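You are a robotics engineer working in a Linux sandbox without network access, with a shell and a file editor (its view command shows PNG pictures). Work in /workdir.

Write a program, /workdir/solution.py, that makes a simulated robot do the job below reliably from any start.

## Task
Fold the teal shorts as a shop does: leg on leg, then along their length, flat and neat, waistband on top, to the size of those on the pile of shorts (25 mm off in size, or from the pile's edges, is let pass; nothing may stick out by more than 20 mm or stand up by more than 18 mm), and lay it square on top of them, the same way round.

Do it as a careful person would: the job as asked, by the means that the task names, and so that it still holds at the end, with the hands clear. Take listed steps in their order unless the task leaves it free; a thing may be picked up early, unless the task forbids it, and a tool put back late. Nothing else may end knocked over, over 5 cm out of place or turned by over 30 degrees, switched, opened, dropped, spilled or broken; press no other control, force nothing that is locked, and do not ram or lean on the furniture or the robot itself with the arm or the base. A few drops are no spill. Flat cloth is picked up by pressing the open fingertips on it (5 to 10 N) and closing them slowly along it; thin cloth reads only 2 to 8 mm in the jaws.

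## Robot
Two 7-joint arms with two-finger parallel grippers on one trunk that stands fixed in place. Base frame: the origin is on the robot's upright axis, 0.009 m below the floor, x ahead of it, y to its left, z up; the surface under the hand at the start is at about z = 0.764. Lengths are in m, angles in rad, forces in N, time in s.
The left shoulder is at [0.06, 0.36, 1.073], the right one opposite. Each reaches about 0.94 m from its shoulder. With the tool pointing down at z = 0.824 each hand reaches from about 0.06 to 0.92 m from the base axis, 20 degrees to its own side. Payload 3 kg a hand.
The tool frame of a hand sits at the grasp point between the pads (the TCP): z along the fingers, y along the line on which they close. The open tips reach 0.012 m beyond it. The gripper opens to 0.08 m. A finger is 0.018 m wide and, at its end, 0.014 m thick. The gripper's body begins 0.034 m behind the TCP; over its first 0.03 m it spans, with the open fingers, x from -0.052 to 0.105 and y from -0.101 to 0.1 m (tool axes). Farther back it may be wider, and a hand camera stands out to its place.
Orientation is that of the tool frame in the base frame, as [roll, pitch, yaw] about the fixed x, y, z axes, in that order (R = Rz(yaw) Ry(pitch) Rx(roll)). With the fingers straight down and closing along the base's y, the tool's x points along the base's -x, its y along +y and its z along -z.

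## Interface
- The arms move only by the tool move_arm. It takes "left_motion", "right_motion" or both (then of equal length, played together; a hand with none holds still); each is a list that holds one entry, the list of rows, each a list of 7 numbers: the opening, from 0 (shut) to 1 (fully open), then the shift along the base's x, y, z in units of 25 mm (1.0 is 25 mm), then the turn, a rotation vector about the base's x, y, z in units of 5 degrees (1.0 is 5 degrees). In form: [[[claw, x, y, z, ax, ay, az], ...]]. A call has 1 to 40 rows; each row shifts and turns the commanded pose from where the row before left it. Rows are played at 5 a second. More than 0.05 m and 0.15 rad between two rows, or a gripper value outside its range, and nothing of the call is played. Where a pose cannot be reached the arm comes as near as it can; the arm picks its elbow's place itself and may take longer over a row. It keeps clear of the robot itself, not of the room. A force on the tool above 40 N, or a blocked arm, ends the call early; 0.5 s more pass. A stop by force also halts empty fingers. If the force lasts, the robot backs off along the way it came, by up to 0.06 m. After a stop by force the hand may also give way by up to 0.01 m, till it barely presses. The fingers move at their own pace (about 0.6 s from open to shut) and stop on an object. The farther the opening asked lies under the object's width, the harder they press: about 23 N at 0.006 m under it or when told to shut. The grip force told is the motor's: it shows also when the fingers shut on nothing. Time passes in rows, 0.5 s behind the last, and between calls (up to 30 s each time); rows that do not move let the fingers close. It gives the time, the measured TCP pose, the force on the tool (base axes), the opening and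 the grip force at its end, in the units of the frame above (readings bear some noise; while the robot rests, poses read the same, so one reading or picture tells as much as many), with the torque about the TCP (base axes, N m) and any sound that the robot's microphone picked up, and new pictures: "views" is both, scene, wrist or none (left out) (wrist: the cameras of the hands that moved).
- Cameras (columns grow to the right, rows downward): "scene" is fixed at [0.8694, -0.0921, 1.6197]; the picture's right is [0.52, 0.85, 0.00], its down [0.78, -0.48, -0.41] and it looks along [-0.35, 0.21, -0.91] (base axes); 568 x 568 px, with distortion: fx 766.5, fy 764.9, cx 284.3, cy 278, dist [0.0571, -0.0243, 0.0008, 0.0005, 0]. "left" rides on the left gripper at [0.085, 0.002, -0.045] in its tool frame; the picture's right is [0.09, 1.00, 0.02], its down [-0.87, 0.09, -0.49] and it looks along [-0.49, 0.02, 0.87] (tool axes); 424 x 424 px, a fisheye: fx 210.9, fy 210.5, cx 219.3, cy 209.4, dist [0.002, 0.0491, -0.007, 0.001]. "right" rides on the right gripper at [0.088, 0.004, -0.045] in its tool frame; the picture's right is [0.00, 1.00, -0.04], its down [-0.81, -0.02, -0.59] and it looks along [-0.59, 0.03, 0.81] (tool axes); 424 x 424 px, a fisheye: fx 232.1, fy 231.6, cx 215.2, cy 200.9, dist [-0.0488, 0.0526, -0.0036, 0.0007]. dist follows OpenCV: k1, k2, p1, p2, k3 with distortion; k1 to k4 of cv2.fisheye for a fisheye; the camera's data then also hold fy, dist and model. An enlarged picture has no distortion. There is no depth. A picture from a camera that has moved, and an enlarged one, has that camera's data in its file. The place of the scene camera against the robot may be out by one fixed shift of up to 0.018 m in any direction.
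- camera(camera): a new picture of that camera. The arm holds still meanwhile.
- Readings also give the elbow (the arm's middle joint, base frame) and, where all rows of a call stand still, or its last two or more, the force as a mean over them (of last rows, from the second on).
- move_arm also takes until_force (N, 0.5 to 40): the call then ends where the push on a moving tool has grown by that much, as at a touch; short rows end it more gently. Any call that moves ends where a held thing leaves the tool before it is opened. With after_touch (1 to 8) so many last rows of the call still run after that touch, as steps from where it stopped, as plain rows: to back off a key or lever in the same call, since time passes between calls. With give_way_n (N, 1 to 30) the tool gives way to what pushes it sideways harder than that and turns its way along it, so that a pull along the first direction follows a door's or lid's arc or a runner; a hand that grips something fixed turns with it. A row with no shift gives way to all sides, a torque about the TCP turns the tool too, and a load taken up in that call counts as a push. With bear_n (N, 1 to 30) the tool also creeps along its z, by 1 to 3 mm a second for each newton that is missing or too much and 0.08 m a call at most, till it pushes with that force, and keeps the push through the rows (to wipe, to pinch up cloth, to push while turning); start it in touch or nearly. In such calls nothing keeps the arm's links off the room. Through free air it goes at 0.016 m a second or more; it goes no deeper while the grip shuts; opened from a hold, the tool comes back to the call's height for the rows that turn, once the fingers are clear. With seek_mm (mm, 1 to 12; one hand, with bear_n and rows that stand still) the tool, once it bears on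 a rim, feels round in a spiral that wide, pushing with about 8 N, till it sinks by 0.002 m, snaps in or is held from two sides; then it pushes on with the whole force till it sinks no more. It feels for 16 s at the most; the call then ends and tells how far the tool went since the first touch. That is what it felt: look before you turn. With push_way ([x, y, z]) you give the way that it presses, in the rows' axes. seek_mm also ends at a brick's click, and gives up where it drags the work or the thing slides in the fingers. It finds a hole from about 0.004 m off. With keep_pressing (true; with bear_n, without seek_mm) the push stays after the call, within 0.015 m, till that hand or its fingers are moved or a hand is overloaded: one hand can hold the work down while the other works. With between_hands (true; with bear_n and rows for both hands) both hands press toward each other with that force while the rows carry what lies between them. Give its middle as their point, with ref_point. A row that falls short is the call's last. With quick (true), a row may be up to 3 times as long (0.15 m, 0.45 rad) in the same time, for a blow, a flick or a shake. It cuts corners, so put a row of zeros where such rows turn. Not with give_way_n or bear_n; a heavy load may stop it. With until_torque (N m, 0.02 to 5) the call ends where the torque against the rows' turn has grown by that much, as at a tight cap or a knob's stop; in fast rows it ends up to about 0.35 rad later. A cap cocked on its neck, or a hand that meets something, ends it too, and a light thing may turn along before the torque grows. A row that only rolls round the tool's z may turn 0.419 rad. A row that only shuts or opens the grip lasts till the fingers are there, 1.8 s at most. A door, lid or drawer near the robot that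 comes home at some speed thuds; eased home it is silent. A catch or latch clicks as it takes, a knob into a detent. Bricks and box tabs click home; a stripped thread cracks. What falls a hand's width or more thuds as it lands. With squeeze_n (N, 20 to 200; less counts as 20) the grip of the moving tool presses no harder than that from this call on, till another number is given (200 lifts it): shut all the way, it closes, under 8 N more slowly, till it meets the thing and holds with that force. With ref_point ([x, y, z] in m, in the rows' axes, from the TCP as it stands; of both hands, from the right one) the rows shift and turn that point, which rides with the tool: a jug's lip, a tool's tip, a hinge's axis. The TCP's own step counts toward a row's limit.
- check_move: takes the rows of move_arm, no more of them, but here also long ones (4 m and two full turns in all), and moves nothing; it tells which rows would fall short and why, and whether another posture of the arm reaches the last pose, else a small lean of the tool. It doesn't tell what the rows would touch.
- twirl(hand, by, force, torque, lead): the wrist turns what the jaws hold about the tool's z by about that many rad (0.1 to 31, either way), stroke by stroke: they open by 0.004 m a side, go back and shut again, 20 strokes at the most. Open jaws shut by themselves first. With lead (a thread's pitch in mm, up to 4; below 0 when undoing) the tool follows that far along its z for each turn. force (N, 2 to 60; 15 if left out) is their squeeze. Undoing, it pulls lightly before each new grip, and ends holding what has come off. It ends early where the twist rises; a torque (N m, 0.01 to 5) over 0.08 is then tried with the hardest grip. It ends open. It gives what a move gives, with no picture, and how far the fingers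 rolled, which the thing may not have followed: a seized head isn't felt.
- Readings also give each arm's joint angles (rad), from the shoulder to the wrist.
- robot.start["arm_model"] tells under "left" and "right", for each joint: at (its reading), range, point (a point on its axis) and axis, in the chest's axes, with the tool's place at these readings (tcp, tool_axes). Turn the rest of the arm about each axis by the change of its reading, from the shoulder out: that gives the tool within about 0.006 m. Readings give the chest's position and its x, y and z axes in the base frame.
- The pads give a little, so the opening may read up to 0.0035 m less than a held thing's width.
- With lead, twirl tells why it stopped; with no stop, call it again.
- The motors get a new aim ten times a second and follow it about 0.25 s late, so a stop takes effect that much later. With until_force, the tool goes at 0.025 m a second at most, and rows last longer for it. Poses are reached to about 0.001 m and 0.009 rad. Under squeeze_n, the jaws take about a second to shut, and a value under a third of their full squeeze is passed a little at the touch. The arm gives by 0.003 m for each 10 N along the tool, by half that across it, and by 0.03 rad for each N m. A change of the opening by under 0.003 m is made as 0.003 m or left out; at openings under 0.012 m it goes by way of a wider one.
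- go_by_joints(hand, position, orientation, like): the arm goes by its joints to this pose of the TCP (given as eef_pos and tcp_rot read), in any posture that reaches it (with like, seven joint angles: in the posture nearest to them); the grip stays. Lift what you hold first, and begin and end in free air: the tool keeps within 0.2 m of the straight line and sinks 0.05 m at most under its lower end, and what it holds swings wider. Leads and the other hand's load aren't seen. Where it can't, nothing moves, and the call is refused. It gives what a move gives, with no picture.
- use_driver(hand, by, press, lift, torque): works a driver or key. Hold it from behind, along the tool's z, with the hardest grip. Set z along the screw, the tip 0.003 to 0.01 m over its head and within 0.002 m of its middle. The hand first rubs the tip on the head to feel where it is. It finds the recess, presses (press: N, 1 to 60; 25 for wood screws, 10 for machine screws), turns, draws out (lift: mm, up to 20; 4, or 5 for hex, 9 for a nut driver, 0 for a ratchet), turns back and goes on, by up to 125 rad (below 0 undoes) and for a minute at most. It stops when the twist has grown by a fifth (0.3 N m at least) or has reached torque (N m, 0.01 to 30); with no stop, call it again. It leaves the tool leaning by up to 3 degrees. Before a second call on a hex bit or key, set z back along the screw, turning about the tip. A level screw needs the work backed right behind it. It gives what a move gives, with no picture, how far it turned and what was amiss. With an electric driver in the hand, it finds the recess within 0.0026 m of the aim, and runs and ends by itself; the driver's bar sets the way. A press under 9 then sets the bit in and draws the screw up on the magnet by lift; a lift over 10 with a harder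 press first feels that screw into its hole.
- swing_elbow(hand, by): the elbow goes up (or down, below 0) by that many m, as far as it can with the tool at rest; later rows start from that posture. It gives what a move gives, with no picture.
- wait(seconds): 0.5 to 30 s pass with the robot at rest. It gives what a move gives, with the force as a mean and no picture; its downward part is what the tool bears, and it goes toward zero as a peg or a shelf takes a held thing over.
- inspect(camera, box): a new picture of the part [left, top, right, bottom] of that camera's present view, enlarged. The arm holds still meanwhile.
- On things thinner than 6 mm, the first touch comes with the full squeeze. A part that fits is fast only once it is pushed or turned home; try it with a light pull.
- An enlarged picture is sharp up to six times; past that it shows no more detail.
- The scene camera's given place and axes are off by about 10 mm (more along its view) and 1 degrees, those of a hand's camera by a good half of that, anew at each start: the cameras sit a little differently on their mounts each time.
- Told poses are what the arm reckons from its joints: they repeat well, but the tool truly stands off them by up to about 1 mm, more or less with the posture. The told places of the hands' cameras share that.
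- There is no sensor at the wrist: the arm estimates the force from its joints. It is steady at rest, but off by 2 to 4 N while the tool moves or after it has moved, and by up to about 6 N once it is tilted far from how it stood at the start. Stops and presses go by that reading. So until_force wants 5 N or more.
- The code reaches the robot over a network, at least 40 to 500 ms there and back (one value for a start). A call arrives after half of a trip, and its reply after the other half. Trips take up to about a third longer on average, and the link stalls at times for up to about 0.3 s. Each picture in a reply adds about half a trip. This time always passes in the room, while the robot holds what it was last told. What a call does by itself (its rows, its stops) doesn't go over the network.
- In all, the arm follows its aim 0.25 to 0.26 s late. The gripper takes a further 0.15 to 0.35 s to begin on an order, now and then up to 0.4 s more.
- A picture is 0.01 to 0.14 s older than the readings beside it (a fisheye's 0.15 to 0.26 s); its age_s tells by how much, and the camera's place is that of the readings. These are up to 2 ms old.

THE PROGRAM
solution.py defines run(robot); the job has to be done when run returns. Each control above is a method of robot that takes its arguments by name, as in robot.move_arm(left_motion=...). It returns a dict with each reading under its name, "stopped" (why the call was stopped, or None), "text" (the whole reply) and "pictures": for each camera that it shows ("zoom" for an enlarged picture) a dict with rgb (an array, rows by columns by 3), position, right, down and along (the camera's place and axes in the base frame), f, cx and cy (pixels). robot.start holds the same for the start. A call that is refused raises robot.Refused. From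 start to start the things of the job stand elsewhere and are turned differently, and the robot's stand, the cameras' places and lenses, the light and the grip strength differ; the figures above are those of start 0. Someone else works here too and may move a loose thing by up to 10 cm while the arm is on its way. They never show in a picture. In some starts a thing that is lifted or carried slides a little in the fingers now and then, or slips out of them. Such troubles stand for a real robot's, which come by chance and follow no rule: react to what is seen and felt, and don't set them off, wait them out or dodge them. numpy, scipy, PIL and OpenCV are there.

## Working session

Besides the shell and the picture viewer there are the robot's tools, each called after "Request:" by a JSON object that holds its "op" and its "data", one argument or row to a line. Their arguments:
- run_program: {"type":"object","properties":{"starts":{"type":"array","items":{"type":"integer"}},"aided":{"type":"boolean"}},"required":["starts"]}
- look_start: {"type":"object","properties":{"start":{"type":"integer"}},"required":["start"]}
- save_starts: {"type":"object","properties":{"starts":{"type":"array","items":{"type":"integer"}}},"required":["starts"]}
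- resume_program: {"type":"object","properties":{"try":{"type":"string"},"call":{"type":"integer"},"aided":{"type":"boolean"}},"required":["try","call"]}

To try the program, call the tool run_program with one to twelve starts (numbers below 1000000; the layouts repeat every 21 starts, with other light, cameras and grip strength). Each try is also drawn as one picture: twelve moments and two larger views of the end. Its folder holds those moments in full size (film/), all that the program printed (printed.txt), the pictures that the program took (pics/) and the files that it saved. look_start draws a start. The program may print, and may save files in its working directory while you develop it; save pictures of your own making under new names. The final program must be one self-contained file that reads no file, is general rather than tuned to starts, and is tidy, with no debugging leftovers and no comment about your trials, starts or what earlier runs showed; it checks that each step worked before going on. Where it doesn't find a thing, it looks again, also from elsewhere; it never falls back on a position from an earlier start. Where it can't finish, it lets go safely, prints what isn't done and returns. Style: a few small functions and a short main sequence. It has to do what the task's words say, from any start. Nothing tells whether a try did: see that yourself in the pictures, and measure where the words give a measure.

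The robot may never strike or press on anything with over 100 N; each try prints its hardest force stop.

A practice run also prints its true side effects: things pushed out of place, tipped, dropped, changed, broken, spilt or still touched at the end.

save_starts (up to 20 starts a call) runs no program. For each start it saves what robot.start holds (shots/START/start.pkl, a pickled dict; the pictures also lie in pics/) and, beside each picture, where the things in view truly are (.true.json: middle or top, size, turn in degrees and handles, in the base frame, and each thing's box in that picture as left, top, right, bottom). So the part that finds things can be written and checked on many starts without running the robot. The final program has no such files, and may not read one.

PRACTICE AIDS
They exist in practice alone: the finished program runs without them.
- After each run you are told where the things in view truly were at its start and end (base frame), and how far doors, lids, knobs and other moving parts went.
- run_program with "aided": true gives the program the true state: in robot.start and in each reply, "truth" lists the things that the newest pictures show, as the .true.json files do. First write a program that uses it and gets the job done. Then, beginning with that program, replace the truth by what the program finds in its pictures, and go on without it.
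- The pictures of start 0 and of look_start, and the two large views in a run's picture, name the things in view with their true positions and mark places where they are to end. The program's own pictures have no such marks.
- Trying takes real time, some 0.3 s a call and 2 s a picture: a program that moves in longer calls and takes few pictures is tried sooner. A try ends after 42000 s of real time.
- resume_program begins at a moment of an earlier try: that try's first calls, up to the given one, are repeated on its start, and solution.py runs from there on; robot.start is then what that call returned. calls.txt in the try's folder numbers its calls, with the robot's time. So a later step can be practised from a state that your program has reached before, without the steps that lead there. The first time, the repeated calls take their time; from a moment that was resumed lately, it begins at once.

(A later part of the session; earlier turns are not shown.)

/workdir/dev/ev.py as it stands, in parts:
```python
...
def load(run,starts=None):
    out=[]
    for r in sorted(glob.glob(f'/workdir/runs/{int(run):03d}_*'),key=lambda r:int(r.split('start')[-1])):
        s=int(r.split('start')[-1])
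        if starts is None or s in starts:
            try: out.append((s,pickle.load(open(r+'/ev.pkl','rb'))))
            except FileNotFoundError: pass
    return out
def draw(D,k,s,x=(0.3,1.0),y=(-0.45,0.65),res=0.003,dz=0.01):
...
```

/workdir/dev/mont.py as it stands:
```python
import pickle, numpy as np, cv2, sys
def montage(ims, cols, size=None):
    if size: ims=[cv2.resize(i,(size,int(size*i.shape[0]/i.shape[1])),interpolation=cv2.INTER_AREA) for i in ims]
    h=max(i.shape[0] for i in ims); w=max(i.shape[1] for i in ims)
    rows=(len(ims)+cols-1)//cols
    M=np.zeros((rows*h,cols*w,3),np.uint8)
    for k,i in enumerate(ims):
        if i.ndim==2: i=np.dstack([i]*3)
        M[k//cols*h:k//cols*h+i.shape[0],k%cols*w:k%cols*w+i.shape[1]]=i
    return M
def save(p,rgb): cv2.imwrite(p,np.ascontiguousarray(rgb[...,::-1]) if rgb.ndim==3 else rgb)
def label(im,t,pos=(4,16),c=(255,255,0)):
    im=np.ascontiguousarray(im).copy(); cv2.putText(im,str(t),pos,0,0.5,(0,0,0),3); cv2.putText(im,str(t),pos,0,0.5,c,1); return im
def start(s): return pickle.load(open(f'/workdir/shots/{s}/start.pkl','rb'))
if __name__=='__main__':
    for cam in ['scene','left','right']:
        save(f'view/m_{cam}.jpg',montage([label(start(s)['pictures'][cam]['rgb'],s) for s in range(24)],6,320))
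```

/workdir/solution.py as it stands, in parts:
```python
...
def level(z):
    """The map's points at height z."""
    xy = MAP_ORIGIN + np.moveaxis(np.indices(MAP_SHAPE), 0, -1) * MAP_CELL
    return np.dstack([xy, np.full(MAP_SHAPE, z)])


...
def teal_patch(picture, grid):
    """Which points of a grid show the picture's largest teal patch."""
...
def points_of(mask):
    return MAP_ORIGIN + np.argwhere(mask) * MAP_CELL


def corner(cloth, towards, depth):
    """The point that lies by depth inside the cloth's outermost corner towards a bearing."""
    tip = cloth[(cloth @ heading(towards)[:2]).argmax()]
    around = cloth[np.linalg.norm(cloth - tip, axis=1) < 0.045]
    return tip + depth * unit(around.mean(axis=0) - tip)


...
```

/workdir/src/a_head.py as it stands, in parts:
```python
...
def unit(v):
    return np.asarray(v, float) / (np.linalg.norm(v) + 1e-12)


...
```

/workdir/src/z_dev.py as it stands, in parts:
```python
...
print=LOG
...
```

View /workdir/view/a.jpg

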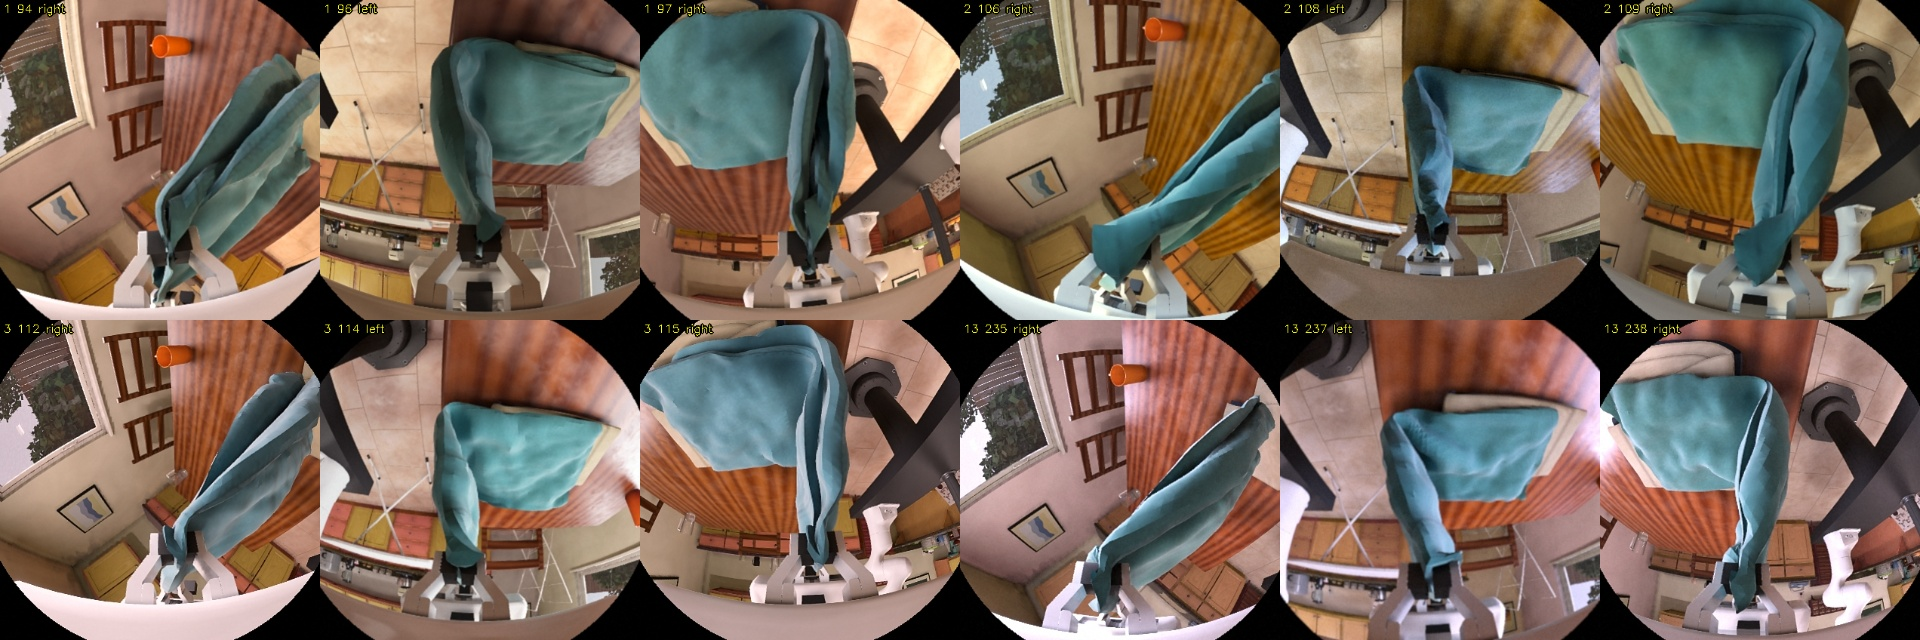

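View /workdir/view/b.jpg

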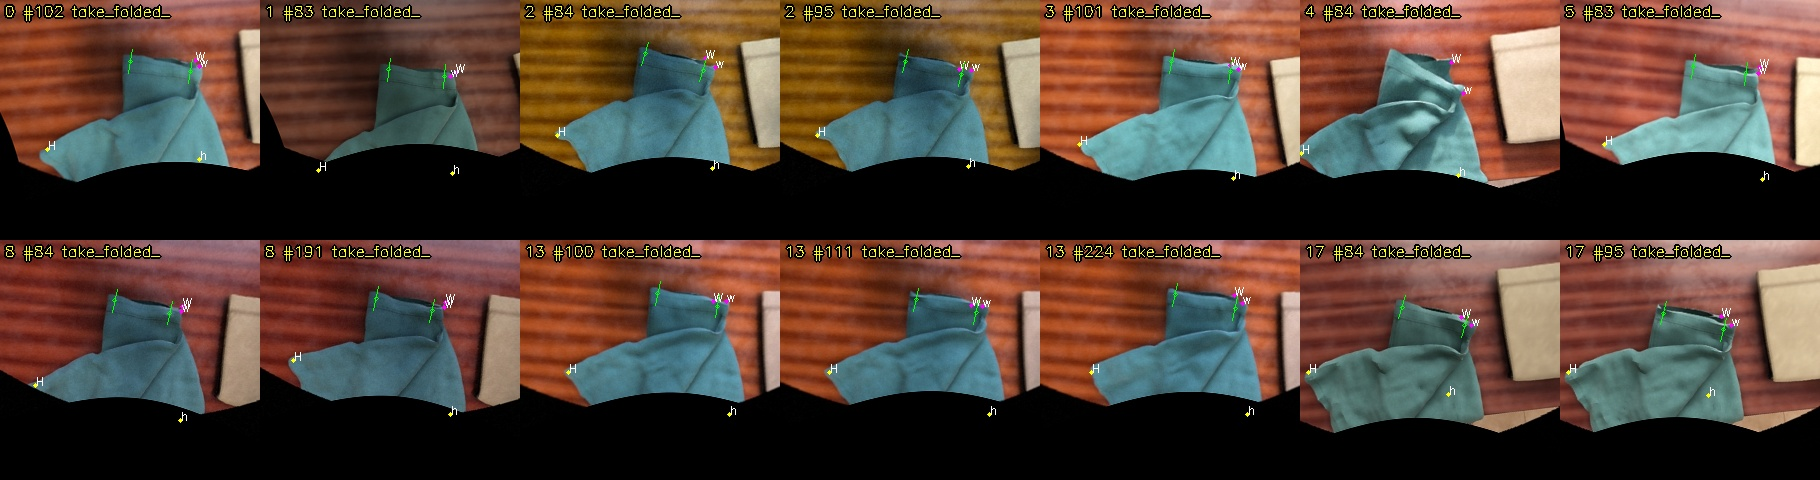

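```bash
cd /workdir && for s in 0 5 1 3 2 13; do echo == $s; grep -E 'take_folded|smooth_legs|lay_on' runs/049_start$s/log.txt | awk '{print $1,$3,$7,$8,$9,$10,$11,$12,$13,$14,$15,$16,$17}' | sed 's/take_folded_waist/tfw/' | tail -n +3 | head -n 24 | cut -c1-100; done
```

```text
== 0
#104 tfw/pinch F1 w47.8 r(0.772 0.025 0.805) F2 w48.0    
#105 tfw/pinch F4 w47.8 r(0.772 0.023 0.783) F4 w48.0    
#106 tfw/pinch F2 w10.8 r(0.752 0.026 0.783) F5 w5.3    
#107 tfw/pinch/grip F2 w10.8 r(0.752 0.026 0.783) F5 w5.3    
#108 tfw/pinch F3 w10.8 r(0.752 0.026 0.796) F1 w5.0    
#109 smooth_legs F1 w10.8 r(0.746 0.060 0.834) F1 w5.0    
#110 smooth_legs F1 w10.8 r(0.646 0.062 1.289) F1 w4.8    
#111 lay_on_pile F6 w11.0 r(0.806 -0.268 1.295) F4 w5.0    
#112 lay_on_pile F6 w11.0 r(0.806 -0.267 1.295) F3 w5.0    
#114 lay_on_pile F1 w10.8 r(0.587 -0.285 0.995) F2 w4.8    
#117 lay_on_pile F3 w11.0 r(0.836 -0.267 0.849) F2 w4.8    
#118 lay_on_pile/grip F3 w31.9 r(0.836 -0.267 0.849) F2 w31.9    
#119 lay_on_pile F4 w31.9 r(0.837 -0.267 0.934) F2 w31.9    
#120 lay_on_pile F2 w31.9 r(0.837 -0.267 0.934) F1 w31.9    
== 5
#85 tfw/pinch F2 w47.4 r(0.765 0.036 0.787) F2 w48.3    
#86 tfw/pinch F3 w47.4 r(0.765 0.036 0.764) F4 w48.6    
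#87 tfw/pinch F5 w3.0 r(0.747 0.038 0.765) F4 w12.6    
#88 tfw/pinch/grip F5 w3.0 r(0.747 0.038 0.765) F4 w12.6    
#89 tfw/pinch F2 w2.7 r(0.745 0.039 0.778) F1 w12.6    
#90 smooth_legs F4 w2.7 r(0.698 0.087 0.817) F2 w10.5    
#91 smooth_legs F4 w2.7 r(0.628 0.089 1.274) F2 w10.5    
#92 lay_on_pile F6 w2.7 r(0.723 -0.244 1.278) F1 w10.5    
#93 lay_on_pile F5 w2.7 r(0.724 -0.244 1.278) F1 w10.5    
#95 lay_on_pile F5 w2.7 r(0.504 -0.234 0.976) F4 w10.5    
#98 lay_on_pile F5 w2.7 r(0.754 -0.246 0.832) F3 w10.5    
#99 lay_on_pile/grip F3 w31.8 r(0.754 -0.247 0.832) F1 w31.5    
#100 lay_on_pile F4 w31.8 r(0.754 -0.247 0.917) F2 w31.5    
#101 lay_on_pile F2 w31.8 r(0.754 -0.247 0.916) F2 w31.5    
== 1
#85 tfw/pinch F3 w48.0 r(0.758 0.038 0.788) F1 w47.5    
#86 tfw/pinch F3 w48.0 r(0.759 0.038 0.764) F2 w47.5    
#87 tfw/pinch F4 w3.4 r(0.741 0.041 0.769) F9 w4.8    
#88 tfw/pinch/grip F4 w3.4 r(0.741 0.041 0.769) F9 w4.8    
#89 tfw/pinch F2 w3.1 r(0.739 0.041 0.779) F3 w4.6    
#90 smooth_legs F4 w3.1 r(0.690 0.071 0.816) F4 w4.6    
#91 smooth_legs F5 w3.1 r(0.620 0.073 1.273) F5 w4.6    
#92 lay_on_pile F8 w3.4 r(0.770 -0.298 1.278) F8 w4.6    
#93 lay_on_pile F10 w3.4 r(0.771 -0.298 1.277) F10 w4.6    
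#95 lay_on_pile F8 w3.1 r(0.561 -0.360 0.975) F7 w4.3    
#98 lay_on_pile F8 w3.1 r(0.801 -0.295 0.833) F6 w4.3    
#99 lay_on_pile/grip F3 w32.2 r(0.801 -0.295 0.833) F3 w32.4    
#100 lay_on_pile F4 w32.2 r(0.803 -0.295 0.915) F2 w32.4    
#101 lay_on_pile F1 w32.2 r(0.803 -0.295 0.916) F2 w32.4    
== 3
#103 tfw/pinch F4 w47.7 r(0.771 0.023 0.801) F3 w48.4    
#104 tfw/pinch F4 w47.8 r(0.773 0.024 0.778) F2 w48.4    
#105 tfw/pinch F8 w3.1 r(0.753 0.027 0.779) F1 w4.8    
#106 tfw/pinch/grip F8 w3.0 r(0.753 0.027 0.779) F1 w4.8    
#107 tfw/pinch F3 w3.0 r(0.753 0.027 0.793) F2 w4.7    
#108 smooth_legs F3 w3.0 r(0.697 0.083 0.830) F5 w4.7    
#109 smooth_legs F4 w3.0 r(0.626 0.085 1.287) F5 w4.6    
#110 lay_on_pile F2 w2.9 r(0.737 -0.241 1.290) F7 w4.6    
#111 lay_on_pile F2 w2.9 r(0.736 -0.241 1.290) F6 w4.6    
#113 lay_on_pile F2 w2.9 r(0.517 -0.265 0.991) F7 w4.6    
#116 lay_on_pile F1 w2.9 r(0.766 -0.238 0.846) F3 w4.6    
#117 lay_on_pile/grip F2 w31.9 r(0.766 -0.239 0.846) F1 w32.5    
#118 lay_on_pile F3 w31.9 r(0.766 -0.238 0.931) F2 w32.5    
#119 lay_on_pile F2 w31.9 r(0.766 -0.238 0.931) F3 w32.5    
== 2
#86 tfw/pinch F1 w47.5 r(0.774 0.042 0.804) F1 w48.3    
#87 tfw/pinch F6 w47.5 r(0.775 0.043 0.780) F1 w48.3    
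#88 tfw/pinch F4 w2.7 r(0.756 0.048 0.781) F1 w3.7    
#89 tfw/pinch/grip F4 w2.7 r(0.756 0.048 0.781) F2 w3.7    
#90 tfw/pinch F2 w3.0 r(0.755 0.049 0.796) F2 w3.5    
#91 tfw/let_go/grip F1 w40.0 r(0.755 0.049 0.796) F2 w39.5    
#92 tfw/let_go F2 w40.0 r(0.755 0.048 0.895) F2 w39.5    
#93 tfw F2 w40.0 r(0.582 -0.149 1.013) F0 w39.5    
#94 tfw F1 w40.0 r(0.582 -0.149 1.013) F0 w39.5    
#96 tfw F3 w40.0 r(0.581 -0.149 1.014) F2 w39.5    
#97 tfw/pinch F2 w48.0 r(0.762 0.046 0.805) F1 w47.5    
#98 tfw/pinch F4 w48.0 r(0.763 0.046 0.781) F1 w47.5    
#99 tfw/pinch F6 w5.0 r(0.745 0.051 0.782) F2 w4.7    
#100 tfw/pinch/grip F6 w5.0 r(0.745 0.051 0.782) F2 w4.7    
#101 tfw/pinch F3 w3.0 r(0.744 0.050 0.795) F2 w4.7    
#102 smooth_legs F3 w3.0 r(0.757 0.102 0.834) F3 w4.5    
#103 smooth_legs F4 w3.0 r(0.657 0.104 1.290) F5 w4.5    
#104 lay_on_pile F6 w3.0 r(0.782 -0.226 1.295) F7 w4.5    
#105 lay_on_pile F5 w3.0 r(0.783 -0.225 1.294) F6 w4.5    
#107 lay_on_pile F6 w3.0 r(0.565 -0.254 0.992) F5 w4.5    
#110 lay_on_pile F2 w3.0 r(0.814 -0.224 0.850) F3 w4.5    
#111 lay_on_pile/grip F3 w32.0 r(0.815 -0.224 0.849) F2 w31.5    
#112 lay_on_pile F3 w32.0 r(0.814 -0.223 0.933) F2 w31.5    
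#113 lay_on_pile F2 w32.0 r(0.814 -0.224 0.933) F2 w31.5    
== 13
#102 tfw/pinch F4 w48.2 r(0.785 0.007 0.803) F2 w47.9    
#103 tfw/pinch F2 w48.2 r(0.784 0.005 0.780) F4 w47.9    
#104 tfw/pinch F2 w3.6 r(0.765 0.010 0.780) F2 w4.0    
#105 tfw/pinch/grip F2 w3.6 r(0.765 0.010 0.781) F1 w4.0    
#106 tfw/pinch F3 w3.6 r(0.765 0.010 0.795) F1 w3.6    
#107 tfw/let_go/grip F3 w39.6 r(0.765 0.010 0.795) F2 w39.6    
#108 tfw/let_go F3 w39.6 r(0.764 0.009 0.894) F3 w39.6    
#109 tfw F4 w39.6 r(0.579 -0.151 1.012) F3 w39.6    
#110 tfw F2 w39.6 r(0.580 -0.151 1.013) F2 w39.6    
#112 tfw F4 w39.6 r(0.580 -0.150 1.013) F2 w39.6    
#113 tfw/pinch F5 w47.5 r(0.769 0.010 0.804) F3 w47.9    
#114 tfw/pinch F2 w47.5 r(0.769 0.010 0.780) F4 w47.9    
#115 tfw/pinch F5 w3.6 r(0.750 0.014 0.781) F4 w4.0    
#116 tfw/pinch/grip F5 w3.6 r(0.749 0.014 0.781) F4 w4.0    
#117 tfw/pinch F2 w3.6 r(0.749 0.013 0.795) F3 w4.0    
#118 tfw/let_go/grip F1 w39.6 r(0.749 0.013 0.795) F3 w40.3    
#119 tfw/let_go F2 w39.6 r(0.749 0.013 0.896) F3 w40.3    
#120 tfw F2 w39.6 r(0.580 -0.150 1.010) F3 w40.3    
#223 tfw F3 w27.7 r(0.687 -0.200 1.062) F1 w40.3    
#225 tfw F3 w27.7 r(0.686 -0.200 1.062) F3 w40.3    
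#226 tfw/pinch F2 w47.9 r(0.779 0.012 0.804) F2 w48.5    
#227 tfw/pinch F7 w47.9 r(0.779 0.012 0.780) F4 w48.5    
#228 tfw/pinch F4 w3.3 r(0.760 0.016 0.781) F5 w5.3    
#229 tfw/pinch/grip F4 w3.3 r(0.760 0.016 0.781) F5 w5.3    
```

```bash
cd /workdir && cat > dev/wp.py <<'E'
"waist pinches: truth corners relative to the right pinch (ahead, left) and close-ups"
import sys; sys.path[:0]=['/workdir/dev','/workdir']
from ev import *
ims=[]
for s,D in load(sys.argv[1]):
    for k,e in enumerate(D['ev']):
        if e[0]=='pic' and 'take_folded' in e[2]:
            q=next((q for q in D['ev'][k+1:] if q[0] in('pinch','pic')),None)
            if not q or q[0]!='pinch': continue
            p,R=q[1]['right']; a=unit(R[:,1]*[1,1,0]); a=a*np.sign(a[0]); b=np.cross([0,0,1],a)
            cs=e[5].get('teal',{}).get('own_corners',[])
            print(s,e[1],*[t+'(%3.0f %3.0f z%2.0f)'%(1e3*(np.array(c)-p)@a,1e3*(np.array(c)-p)@b,1e3*(c[2]-D['table'])) for t,c in zip('Ww',cs[2:])],'reach %.3f'%np.hypot(p[0]-.06,p[1]+.36))
            ims.append(cv2.resize(draw(D,k,s,(p[0]-0.1,p[0]+0.07),(p[1]-0.05,p[1]+0.2),0.0008,0.012),(312,212)))
save('/workdir/view/a.jpg',montage(ims,6))
E
python dev/wp.py 49
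```

```text
0 102 W( 27  -7 z17) w( 12 -16 z23) reach 0.808
1 83 W( 12 -24 z16) w( -3 -11 z25) reach 0.804
2 84 W( 26   2 z18) w( 12 -25 z17) reach 0.820
2 95 W( 11   9 z14) w( 14 -19 z15) reach 0.812
3 101 W( 13   3 z17) w(  4 -16 z20) reach 0.809
5 83 W( 19 -29 z16) w(  2 -29 z21) reach 0.809
8 84 W( 19 -25 z21) w(  8 -26 z17) reach 0.830
8 191 W( 24 -25 z19) w( 10 -24 z19) reach 0.832
13 100 W(  9  14 z12) w(  8 -14 z27) reach 0.812
13 111 W( 14  16 z12) w( 15  -9 z19) reach 0.800
13 224 W( 28  11 z17) w( 13 -12 z19) reach 0.810
17 84 W( 13  16 z21) w( -2 -10 z28) reach 0.810
17 95 W( 27  15 z20) w( 12 -14 z19) reach 0.804
```

View /workdir/view/a.jpg

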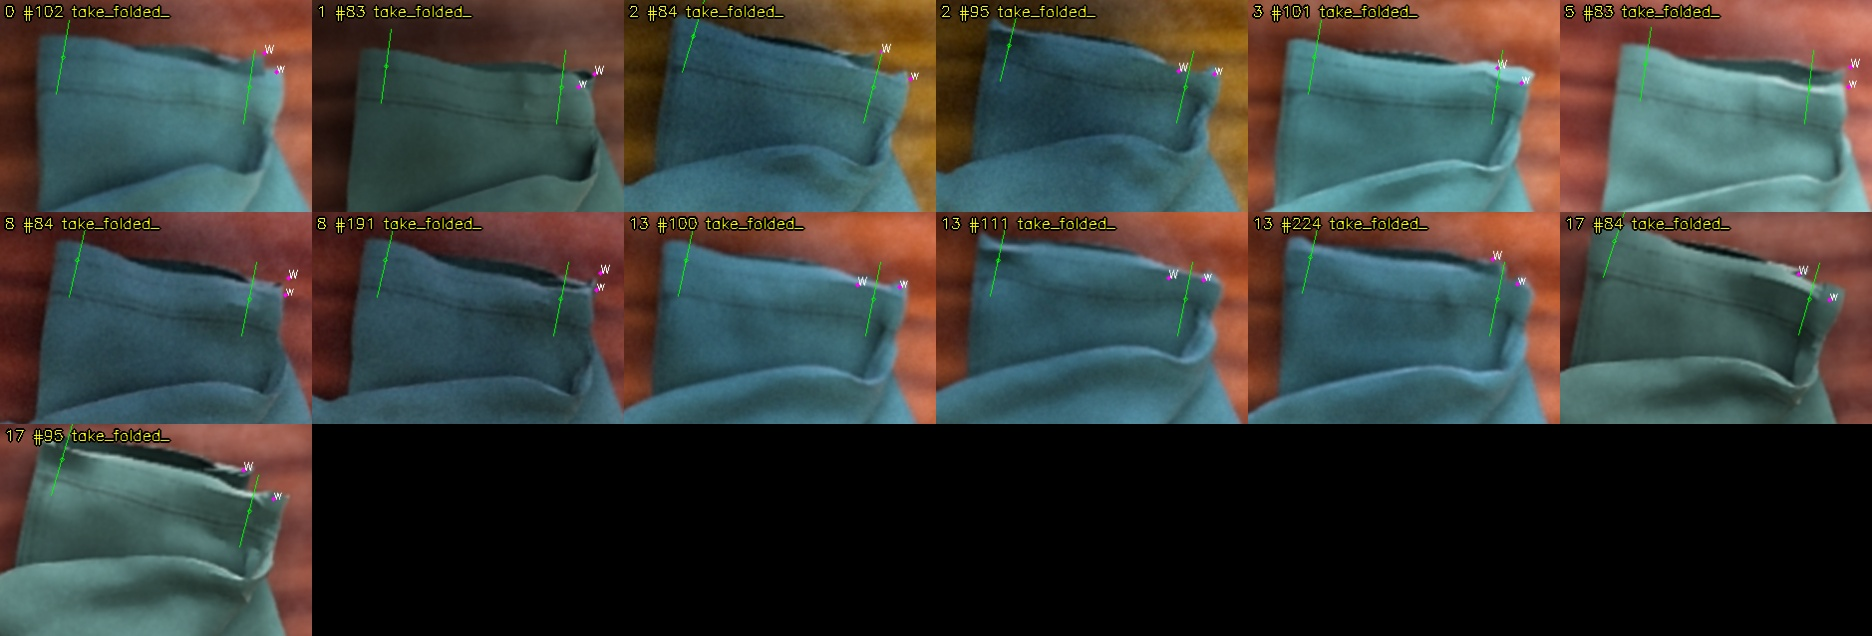

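```bash
cd /workdir && for s in 0 1 2 3 4 5 8 13 17; do echo == $s $(python - <<E
import pickle,numpy as np
D=pickle.load(open('runs/049_start$s/ev.pkl','rb')); print(round(D['table'],3),np.round(D['edge'],3),np.round(D['pile'],3))
E
); grep -m1 -B1 -A2 'too far' runs/049_start$s/log.txt | cut -c1-75; done; grep -h -B2 'Trouble' runs/049_start8/log.txt | cut -c1-330
```

```text
== 0 0.763 [ 0.48 -0.12] [ 0.606 -0.116 4.378 0.986]
#95 2011|193 fold_leg_on_leg l(0.718 0.020 0.786) F3 w3.8 r(0.580 -0.150 1.
too far 0.002
#96 2024|195 fold_leg_on_leg l(0.717 0.019 0.782) F4 w3.8 r(0.580 -0.150 1.
#97 2042|196 fold_leg_on_leg/let_go/grip l(0.717 0.019 0.782) F2 w27.6 r(0.
== 1 0.746 [ 0.451 -0.09 ] [ 0.55 -0.2 15.226 0.988]
#77 1787|178 fold_leg_on_leg l(0.698 0.021 0.769) F3 w3.1 r(0.580 -0.150 0.
too far -0.018
#78 1809|179 fold_leg_on_leg/let_go/grip l(0.697 0.020 0.768) F1 w28.1 r(0.
#79 1831|180 fold_leg_on_leg/let_go l(0.697 0.021 0.868) F3 w28.1 r(0.580 -
== 2 0.763 [ 0.482 -0.03 ] [ 0.575 -0.088 6.879 1.006]
#77 1842|178 fold_leg_on_leg l(0.745 0.041 0.786) F4 w3.5 r(0.580 -0.150 1.
too far 0.041
#78 1872|180 fold_leg_on_leg l(0.711 0.041 0.783) F5 w3.5 r(0.580 -0.150 1.
#79 1913|182 fold_leg_on_leg/let_go/grip l(0.712 0.041 0.783) F2 w27.5 r(0.
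== 3 0.76 [ 0.45 -0.02] [ 0.532 -0.101 6.196 0.979]
#95 2154|196 fold_leg_on_leg l(0.712 0.024 0.783) F4 w4.7 r(0.580 -0.150 1.
too far -0.001
#96 2168|197 fold_leg_on_leg/let_go/grip l(0.712 0.023 0.782) F2 w27.7 r(0.
#97 2181|198 fold_leg_on_leg/let_go l(0.712 0.023 0.882) F4 w27.7 r(0.580 -
== 4 0.746 [ 0.487 -0.09 ] [ 0.58 -0.007 6.867 0.995]
#77 1733|167 fold_leg_on_leg l(0.736 0.131 0.768) F3 w6.6 r(0.579 -0.150 0.
too far 0.094
#78 1779|169 fold_leg_on_leg l(0.656 0.131 0.765) F1 w6.4 r(0.579 -0.150 0.
#79 1795|170 fold_leg_on_leg/let_go/grip l(0.656 0.131 0.764) F1 w27.4 r(0.
== 5 0.746 [0.442 0.05 ] [ 0.54 -0.083 -2.993 1.018]
#77 1643|182 fold_leg_on_leg l(0.701 0.012 0.768) F3 w2.4 r(0.579 -0.150 0.
too far -0.019
#78 1669|184 fold_leg_on_leg/let_go/grip l(0.701 0.012 0.767) F2 w27.6 r(0.
#79 1683|185 fold_leg_on_leg/let_go l(0.701 0.012 0.868) F2 w27.6 r(0.579 -
== 8 0.76 [0.451 0.04 ] [ 0.551 -0.049 -7.81 0.965]
#77 1726|170 fold_leg_on_leg l(0.718 0.057 0.782) F2 w3.6 r(0.581 -0.150 1.
too far 0.024
#78 1756|171 fold_leg_on_leg l(0.698 0.057 0.779) F3 w3.6 r(0.581 -0.150 1.
#79 1779|172 fold_leg_on_leg/let_go/grip l(0.697 0.057 0.778) F1 w27.6 r(0.
== 13 0.762 [0.465 0.01 ] [ 0.552 -0.096 0.585 1.002]
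#93 2147|207 fold_leg_on_leg l(0.740 0.008 0.785) F4 w4.0 r(0.580 -0.150 1.
too far 0.016
#94 2168|209 fold_leg_on_leg l(0.725 0.007 0.782) F4 w4.3 r(0.580 -0.150 1.
#95 2250|214 fold_leg_on_leg/let_go/grip l(0.724 0.008 0.780) F2 w28.4 r(0.
== 17 0.753 [ 0.515 -0.12 ] [ 0.602 -0.015 6.274 0.965]
#77 1773|178 fold_leg_on_leg l(0.760 0.110 0.776) F3 w2.8 r(0.580 -0.149 1.
too far 0.101
#78 1826|181 fold_leg_on_leg l(0.672 0.109 0.771) F2 w2.8 r(0.580 -0.149 1.
#79 1849|182 fold_leg_on_leg/let_go/grip l(0.672 0.109 0.770) F2 w27.8 r(0.
#86 1820|183 take_folded_waist/pinch l(0.798 0.213 0.802) F1 w47.8 r(0.767 0.075 0.802) F1 w48.2  
#87 1845|185 take_folded_waist/pinch l(0.798 0.212 0.778) F3 w47.8 r(0.766 0.074 0.783) F3 w48.2  ['right hand out of reach, approached as far as the arm can: row 5 (row 5: the arm is stretched; short by 0.005 m and 0.0 rad)']
Trouble: a pose is out of reach
--
#193 3527|432 take_folded_waist/pinch l(0.804 0.211 0.801) F1 w47.5 r(0.772 0.068 0.802) F2 w47.8  
#194 3529|433 take_folded_waist/pinch l(0.804 0.211 0.797) F1 w47.5 r(0.771 0.068 0.802) F2 w47.8  ['right hand out of reach, approached as far as the arm can: row 1 (row 1: the arm is stretched; short by 0.006 m and 0.0 rad)']
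Trouble: a pose is out of reach
```

```bash
cd /workdir && python dev/ev.py 49 'f=find_shorts|take_corners.*:left' starts=[12,15,18] res=0.0045 cols=8 'x=(0.3,1.0)' 'y=(-0.25,0.8)' 'sl=slice(0,16)'; for s in 12 15 18; do echo $s $(grep -v '^#' runs/049_start$s/log.txt | grep -v -E 'edges|pile' | cut -c1-60); done; python - <<'E'
import sys; sys.path[:0]=['/workdir/dev','/workdir']
from ev import *
for s,D in load(49,[1,2,3,13]):
    print(s,[round(e[5]['teal']['top_z']-D['table']-0.031,3) for e in D['ev'] if e[0]=='pic' and 'folded_out' in e[2]])
E
```

```text
12 span 0.243 open 0.823 [0.018, 0.08, 0.161] span 0.302 open 1.08 [0.017, 0.075, 0.191] span 0.542 open 0.887 [0.134, 0.253, 0.283] span 0.384 open 0.925 [0.012, 0.075, 0.094] span 0.66 open -2.252 [0.0, 0.0, 0.0] Trouble: the shorts are not in sight Trouble: the cloth slipped out of the fingers
15 span 0.379 open 1.042 [0.04, 0.123, 0.196] span 0.437 open 0.918 [0.04, 0.14, 0.245] span 0.328 open 1.019 [0.002, 0.046, 0.088] span 0.481 open 0.984 [0.028, 0.14, 0.203] span 0.614 open 0.966 [0.041, 0.1, 0.161] Trouble: the shorts could not be spread out span 0.521 open 1.067 [0.01, 0.064, 0.171] Trouble: the cloth slipped out of the fingers
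18 span 0.521 open 0.909 [0.032, 0.107, 0.174] Trouble: a corner could not be pinched span 0.521 open 0.763 [0.022, 0.12, 0.203] span 0.619 open 0.927 [0.041, 0.133, 0.229] span 0.645 open 1.04 [0.033, 0.154, 0.211] Trouble: the shorts lie too bunched for two hands
1 [np.float64(0.042), np.float64(0.029)]
2 [np.float64(0.052), np.float64(0.031)]
3 [np.float64(0.042), np.float64(0.03)]
13 [np.float64(0.052), np.float64(0.037)]
```

View /workdir/view/a.jpg

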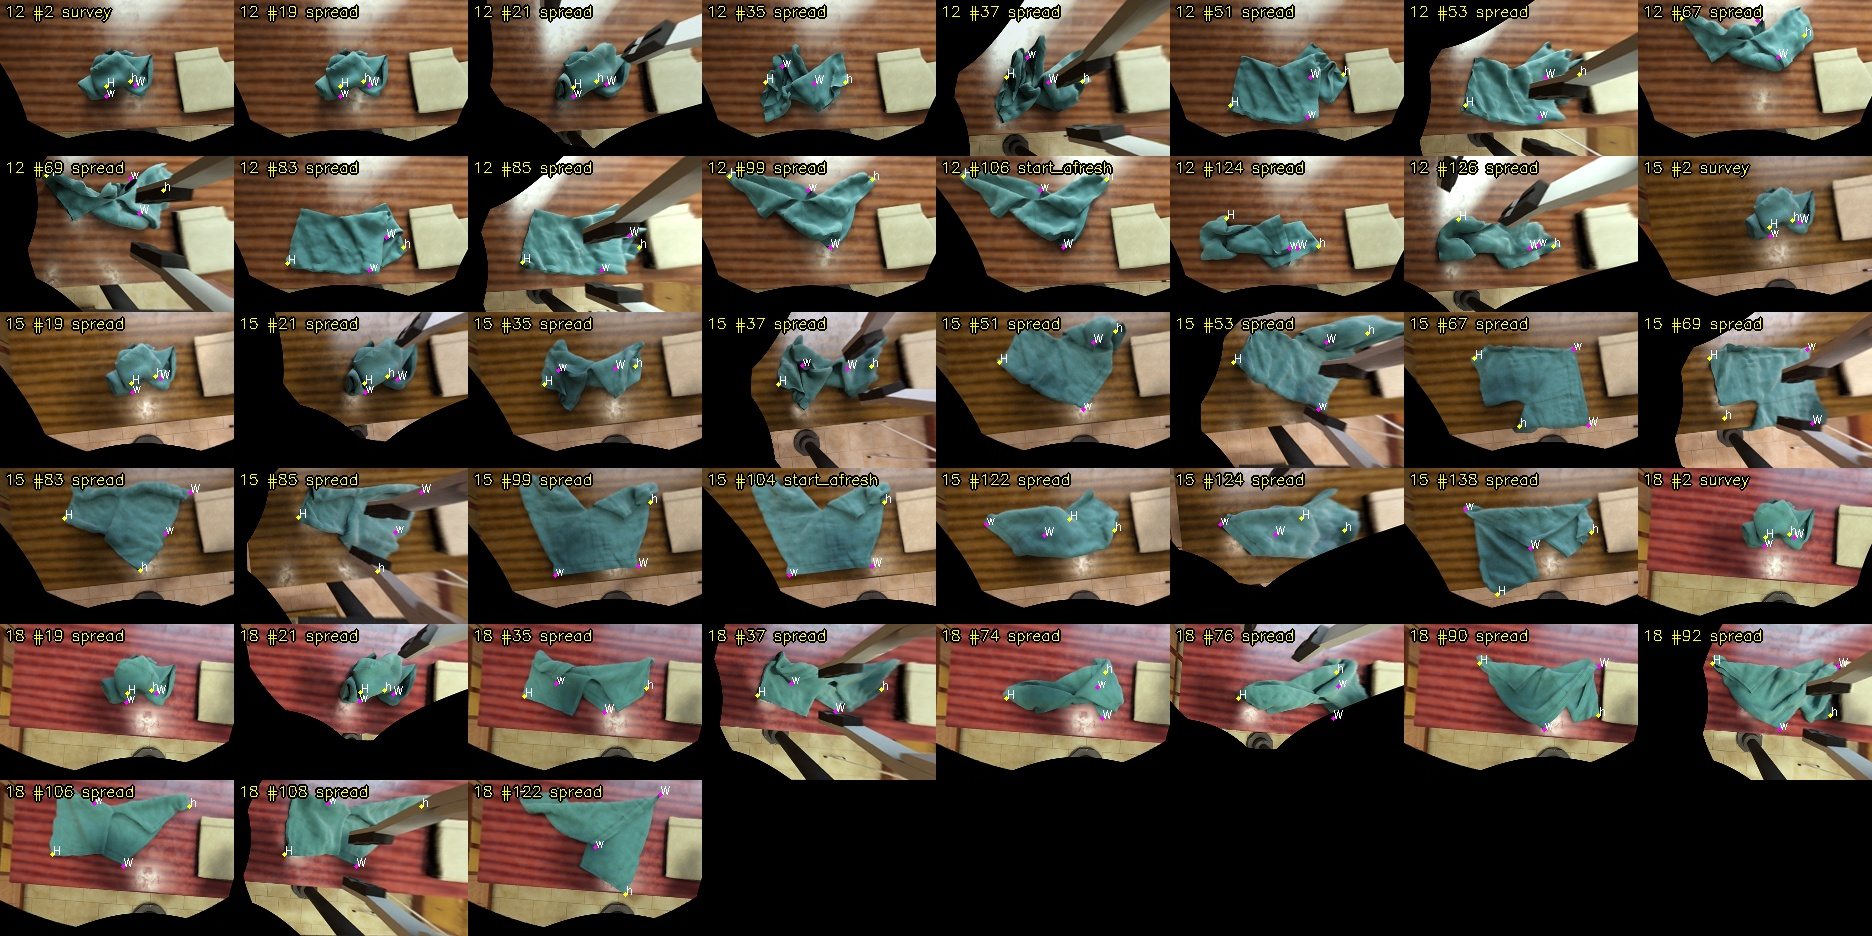

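```bash
cd /workdir && cat > /tmp/a.py <<'E'
import sys; sys.path[:0]=['/workdir/dev','/workdir']
from ev import *
import solution as S
for run in (49,):
  for s,D in load(run):
    ks=[e for e in D['ev'] if e[0]=='pic' and e[2].endswith('spread/find_shorts')]
    out=[]
    for e in ks[1:3]:
        cl=S.points_of(S.teal_patch(e[4],S.level(D['table']+0.01))); cs=np.array(e[5]['teal']['own_corners'])[:,:2]
        t=''
        for b in list(range(90,181,5))+list(range(-175,-85,5)):
            p=S.corner(cl,b,0); d=np.linalg.norm(cs-p,axis=1); t+='HhWw'[d.argmin()] if d.min()<0.04 else '.'
            if b in(140,-145): t+='|'
        out.append(t)
    print(run,'%2d'%s,*out)
E
python /tmp/a.py; python dev/ev.py 49 'f=spread/find_shorts' starts=[0,1,2,3,4,5,8,13,17] res=0.0045 cols=9 'x=(0.35,1.0)' 'y=(-0.2,0.7)' 'sl=[1,2,3]'
```

```text
49  0 ....HH.....|...............|........... ....wwwwwww|wwwwwwwWWWWWWWW|WWWWWW.....
49  1 ..HHHHHHHHH|...............|...hhhhhh.. .........ww|wwwwwwwwwWWWWWW|WWWWW......
49  2 HHHHHHHHHHH|HHHHHHH......hh|hhhhhhhhhhh HHHHwwwwwww|wwwwww..WWWWWWW|WWWWWW.....
49  3 HHHHHHHHHHH|H..............|........... ....wwwwwww|wwwwwww..WWWWWW|WWWWWWWW...
49  4 ...HHHHHHHH|HHHHHHH........|hhhhhhhhhhh .....wwwwww|wwwwwww.WWWWWWW|WWWWWWW...h
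49  5 HHHHHHHHHHH|H............hh|hhhhhhhhhhh HHHHwwwwwww|wwwwww..WWWWWWW|WWWWWWhhhhh
49  8 HHHHHHHHHHH|...............|.....hh.... ....wwwwwww|wwwwwwWWWWWWWWW|WWWWW......
49 12 ...........|...............|..hhhhhhhhh HHHHHHHHHHH|HHH......wwwwww|ww...hhhhhh
49 13 ...........|.......WWWWWWWW|WW......... HHHHHHHHHH.|.hhhhhhhhhhhhhh|hh....WWWWW
49 15 HHHHHHHHHH.|...............|........... HHHHHHHHHH.|....wwwwwwwwwww|ww.........
49 17 HHHHHHHHHHH|HHHHHH........h|hhhhhhhhhh. .....wwwwww|wwwwwww.WWWWWWW|WWWWWWW...h
49 18 HHHHHHHHHHH|HHH............|.hhhhhhh... HHHHHHHHHHH|H......WWWWWW..|...........
```

View /workdir/view/a.jpg

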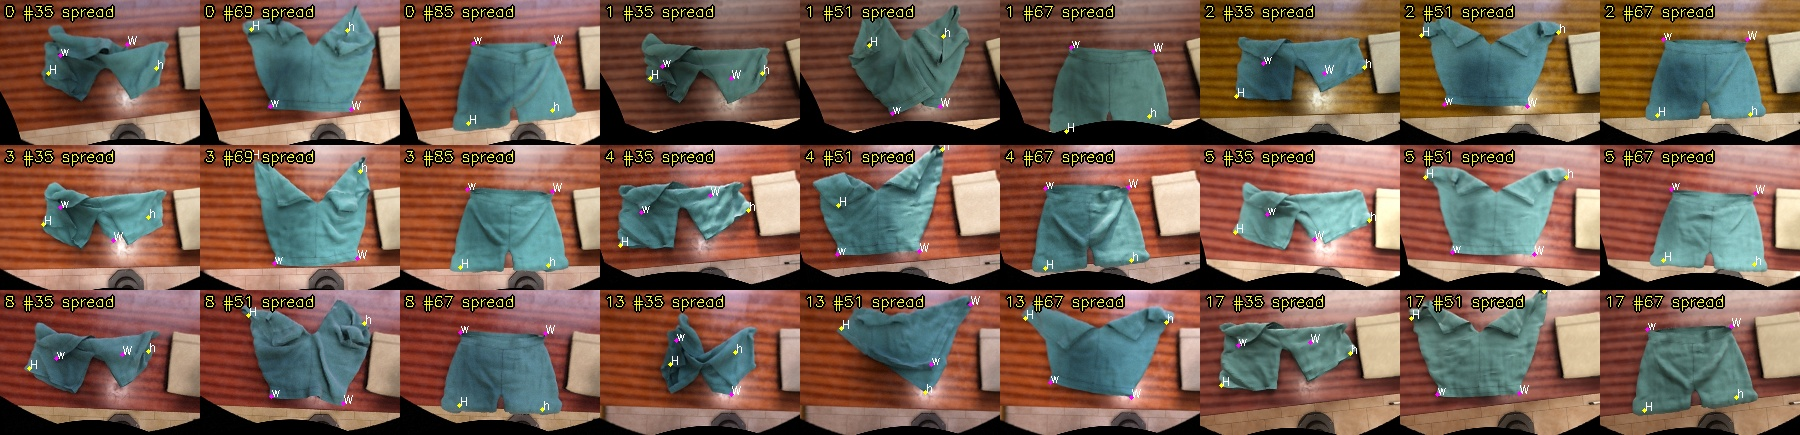

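```bash
cd /workdir && f(){ sed -n "/^#$2 /,/^#$3 /p" runs/049_start$1/log.txt | sed 's/spread\/take_corners//; s/take_corners//; s/ [0-9]*|[0-9]* / /' | cut -c1-190; }; f 18 39 43;  f 18 48 52; f 18 57 61; echo; f 0 40 43; f 0 49 52;  f 0 58 61; echo; f 3 40 43; f 3 49 52; echo; for s in 12 15; do tail -5 runs/049_start$s/log.txt | cut -c1-200; done; python dev/ev.py 49 'f=take_corners' starts=[0,3,18] res=0.0025 cols=4 'x=(0.35,0.95)' 'y=(-0.3,0.6)' 'sl=[2,3,4,5]'
```

```text
#39 /pinch l(0.680 0.533 0.786) F2 w43.6 r(0.678 0.033 0.786) F2 w44.2  
#40 /pinch l(0.682 0.532 0.764) F5 w43.6 r(0.678 0.033 0.766) F7 w44.2  
#41 /pinch l(0.699 0.532 0.764) F4 w7.6 r(0.696 0.033 0.766) F7 w0.0  
#42 /pinch/grip l(0.699 0.532 0.764) F4 w7.6 r(0.696 0.033 0.766) F7 w0.0  
#43 /pinch l(0.699 0.532 0.777) F1 w7.3 r(0.695 0.032 0.777) F2 w0.0  
#48 /pinch l(0.699 0.532 0.777) F2 w7.3 r(0.679 0.033 0.786) F3 w43.9  
#49 /pinch l(0.699 0.532 0.778) F2 w7.3 r(0.678 0.033 0.767) F11 w43.9  
#50 /pinch l(0.699 0.532 0.778) F2 w7.3 r(0.695 0.034 0.767) F10 w0.3  
#51 /pinch/grip l(0.699 0.532 0.778) F2 w7.3 r(0.695 0.034 0.767) F11 w0.3  
#52 /pinch l(0.699 0.532 0.777) F2 w7.3 r(0.695 0.032 0.777) F2 w0.7  
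#57 /pinch l(0.699 0.532 0.778) F3 w7.3 r(0.679 0.041 0.787) F3 w43.6  
#58 /pinch l(0.699 0.532 0.778) F2 w7.3 r(0.678 0.041 0.766) F10 w43.6  
#59 /pinch l(0.699 0.532 0.778) F2 w7.3 r(0.696 0.041 0.766) F12 w0.3  
#60 /pinch/grip l(0.699 0.532 0.778) F2 w7.3 r(0.696 0.041 0.766) F12 w0.3  
#61 /pinch l(0.699 0.532 0.777) F2 w7.3 r(0.695 0.040 0.776) F2 w0.3  

#40 /pinch l(0.640 0.463 0.778) F5 w43.9 r(0.630 0.022 0.779) F8 w43.9  
#41 /pinch l(0.658 0.462 0.778) F5 w0.0 r(0.648 0.021 0.779) F8 w2.6  
#42 /pinch/grip l(0.658 0.462 0.778) F5 w0.0 r(0.648 0.021 0.779) F8 w2.6  
#43 /pinch l(0.657 0.462 0.791) F2 w0.0 r(0.648 0.021 0.791) F1 w2.4  
#49 /pinch l(0.642 0.469 0.778) F4 w43.7 r(0.648 0.021 0.791) F2 w2.4  
#50 /pinch l(0.660 0.468 0.778) F4 w0.0 r(0.648 0.021 0.791) F2 w2.4  
#51 /pinch/grip l(0.660 0.469 0.778) F4 w0.0 r(0.648 0.021 0.791) F2 w2.4  
#52 /pinch l(0.659 0.469 0.792) F2 w0.0 r(0.648 0.021 0.791) F2 w2.4  
#58 /pinch l(0.646 0.469 0.778) F7 w43.9 r(0.648 0.021 0.791) F2 w2.4  
#59 /pinch l(0.664 0.468 0.777) F5 w3.6 r(0.647 0.021 0.791) F2 w2.4  
#60 /pinch/grip l(0.664 0.468 0.777) F5 w3.6 r(0.647 0.021 0.791) F2 w2.4  
#61 /pinch l(0.664 0.468 0.791) F1 w3.6 r(0.648 0.021 0.791) F2 w2.4  

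#40 /pinch l(0.615 0.477 0.775) F6 w44.5 r(0.647 0.001 0.775) F3 w44.5  
#41 /pinch l(0.633 0.478 0.775) F6 w0.0 r(0.665 0.001 0.775) F5 w7.5  
#42 /pinch/grip l(0.633 0.478 0.775) F6 w0.0 r(0.665 0.001 0.775) F5 w7.5  
#43 /pinch l(0.633 0.478 0.787) F2 w0.0 r(0.665 0.001 0.788) F3 w7.2  
#49 /pinch l(0.619 0.482 0.774) F7 w43.9 r(0.664 0.002 0.787) F3 w7.2  
#50 /pinch l(0.636 0.482 0.774) F9 w1.3 r(0.664 0.002 0.788) F3 w7.2  
#51 /pinch/grip l(0.636 0.482 0.774) F8 w1.3 r(0.664 0.002 0.787) F3 w7.2  
#52 /pinch l(0.636 0.482 0.787) F3 w0.0 r(0.664 0.002 0.787) F3 w7.2  

#131 2879|284 take_corners/pinch/grip l(0.588 0.629 0.769) F6 w6.3 r(0.600 0.159 0.768) F5 w4.6  
#132 2898|285 spread/take_corners/pinch l(0.587 0.629 0.782) F4 w5.3 r(0.599 0.159 0.780) F1 w3.6  
#133 2930|288 spread/stretch l(0.580 0.524 1.272) F3 w5.0 r(0.580 0.093 1.272) F2 w2.6  
#134 2964|292 spread/stretch l(0.580 0.617 1.272) F2 w0.0 r(0.580 0.090 1.273) F3 w2.6 stopped in row 12 (left hand): the held thing left the tool; the commanded pose is now the measured one 
Trouble: the cloth slipped out of the fingers
#145 3040|339 take_corners/pinch/grip l(0.515 0.430 0.768) F4 w8.2 r(0.666 0.032 0.769) F7 w4.8  
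#146 3052|340 spread/take_corners/pinch l(0.515 0.430 0.781) F3 w6.5 r(0.666 0.031 0.781) F1 w4.4  
#147 3076|343 spread/stretch l(0.580 0.400 1.273) F1 w6.5 r(0.580 0.014 1.274) F2 w4.1  
#148 3114|350 spread/stretch l(0.580 0.545 1.274) F4 w6.1 r(0.580 -0.001 1.274) F1 w0.0 stopped in row 19 (right hand): the held thing left the tool; the commanded pose is now the measured one 
Trouble: the cloth slipped out of the fingers
```

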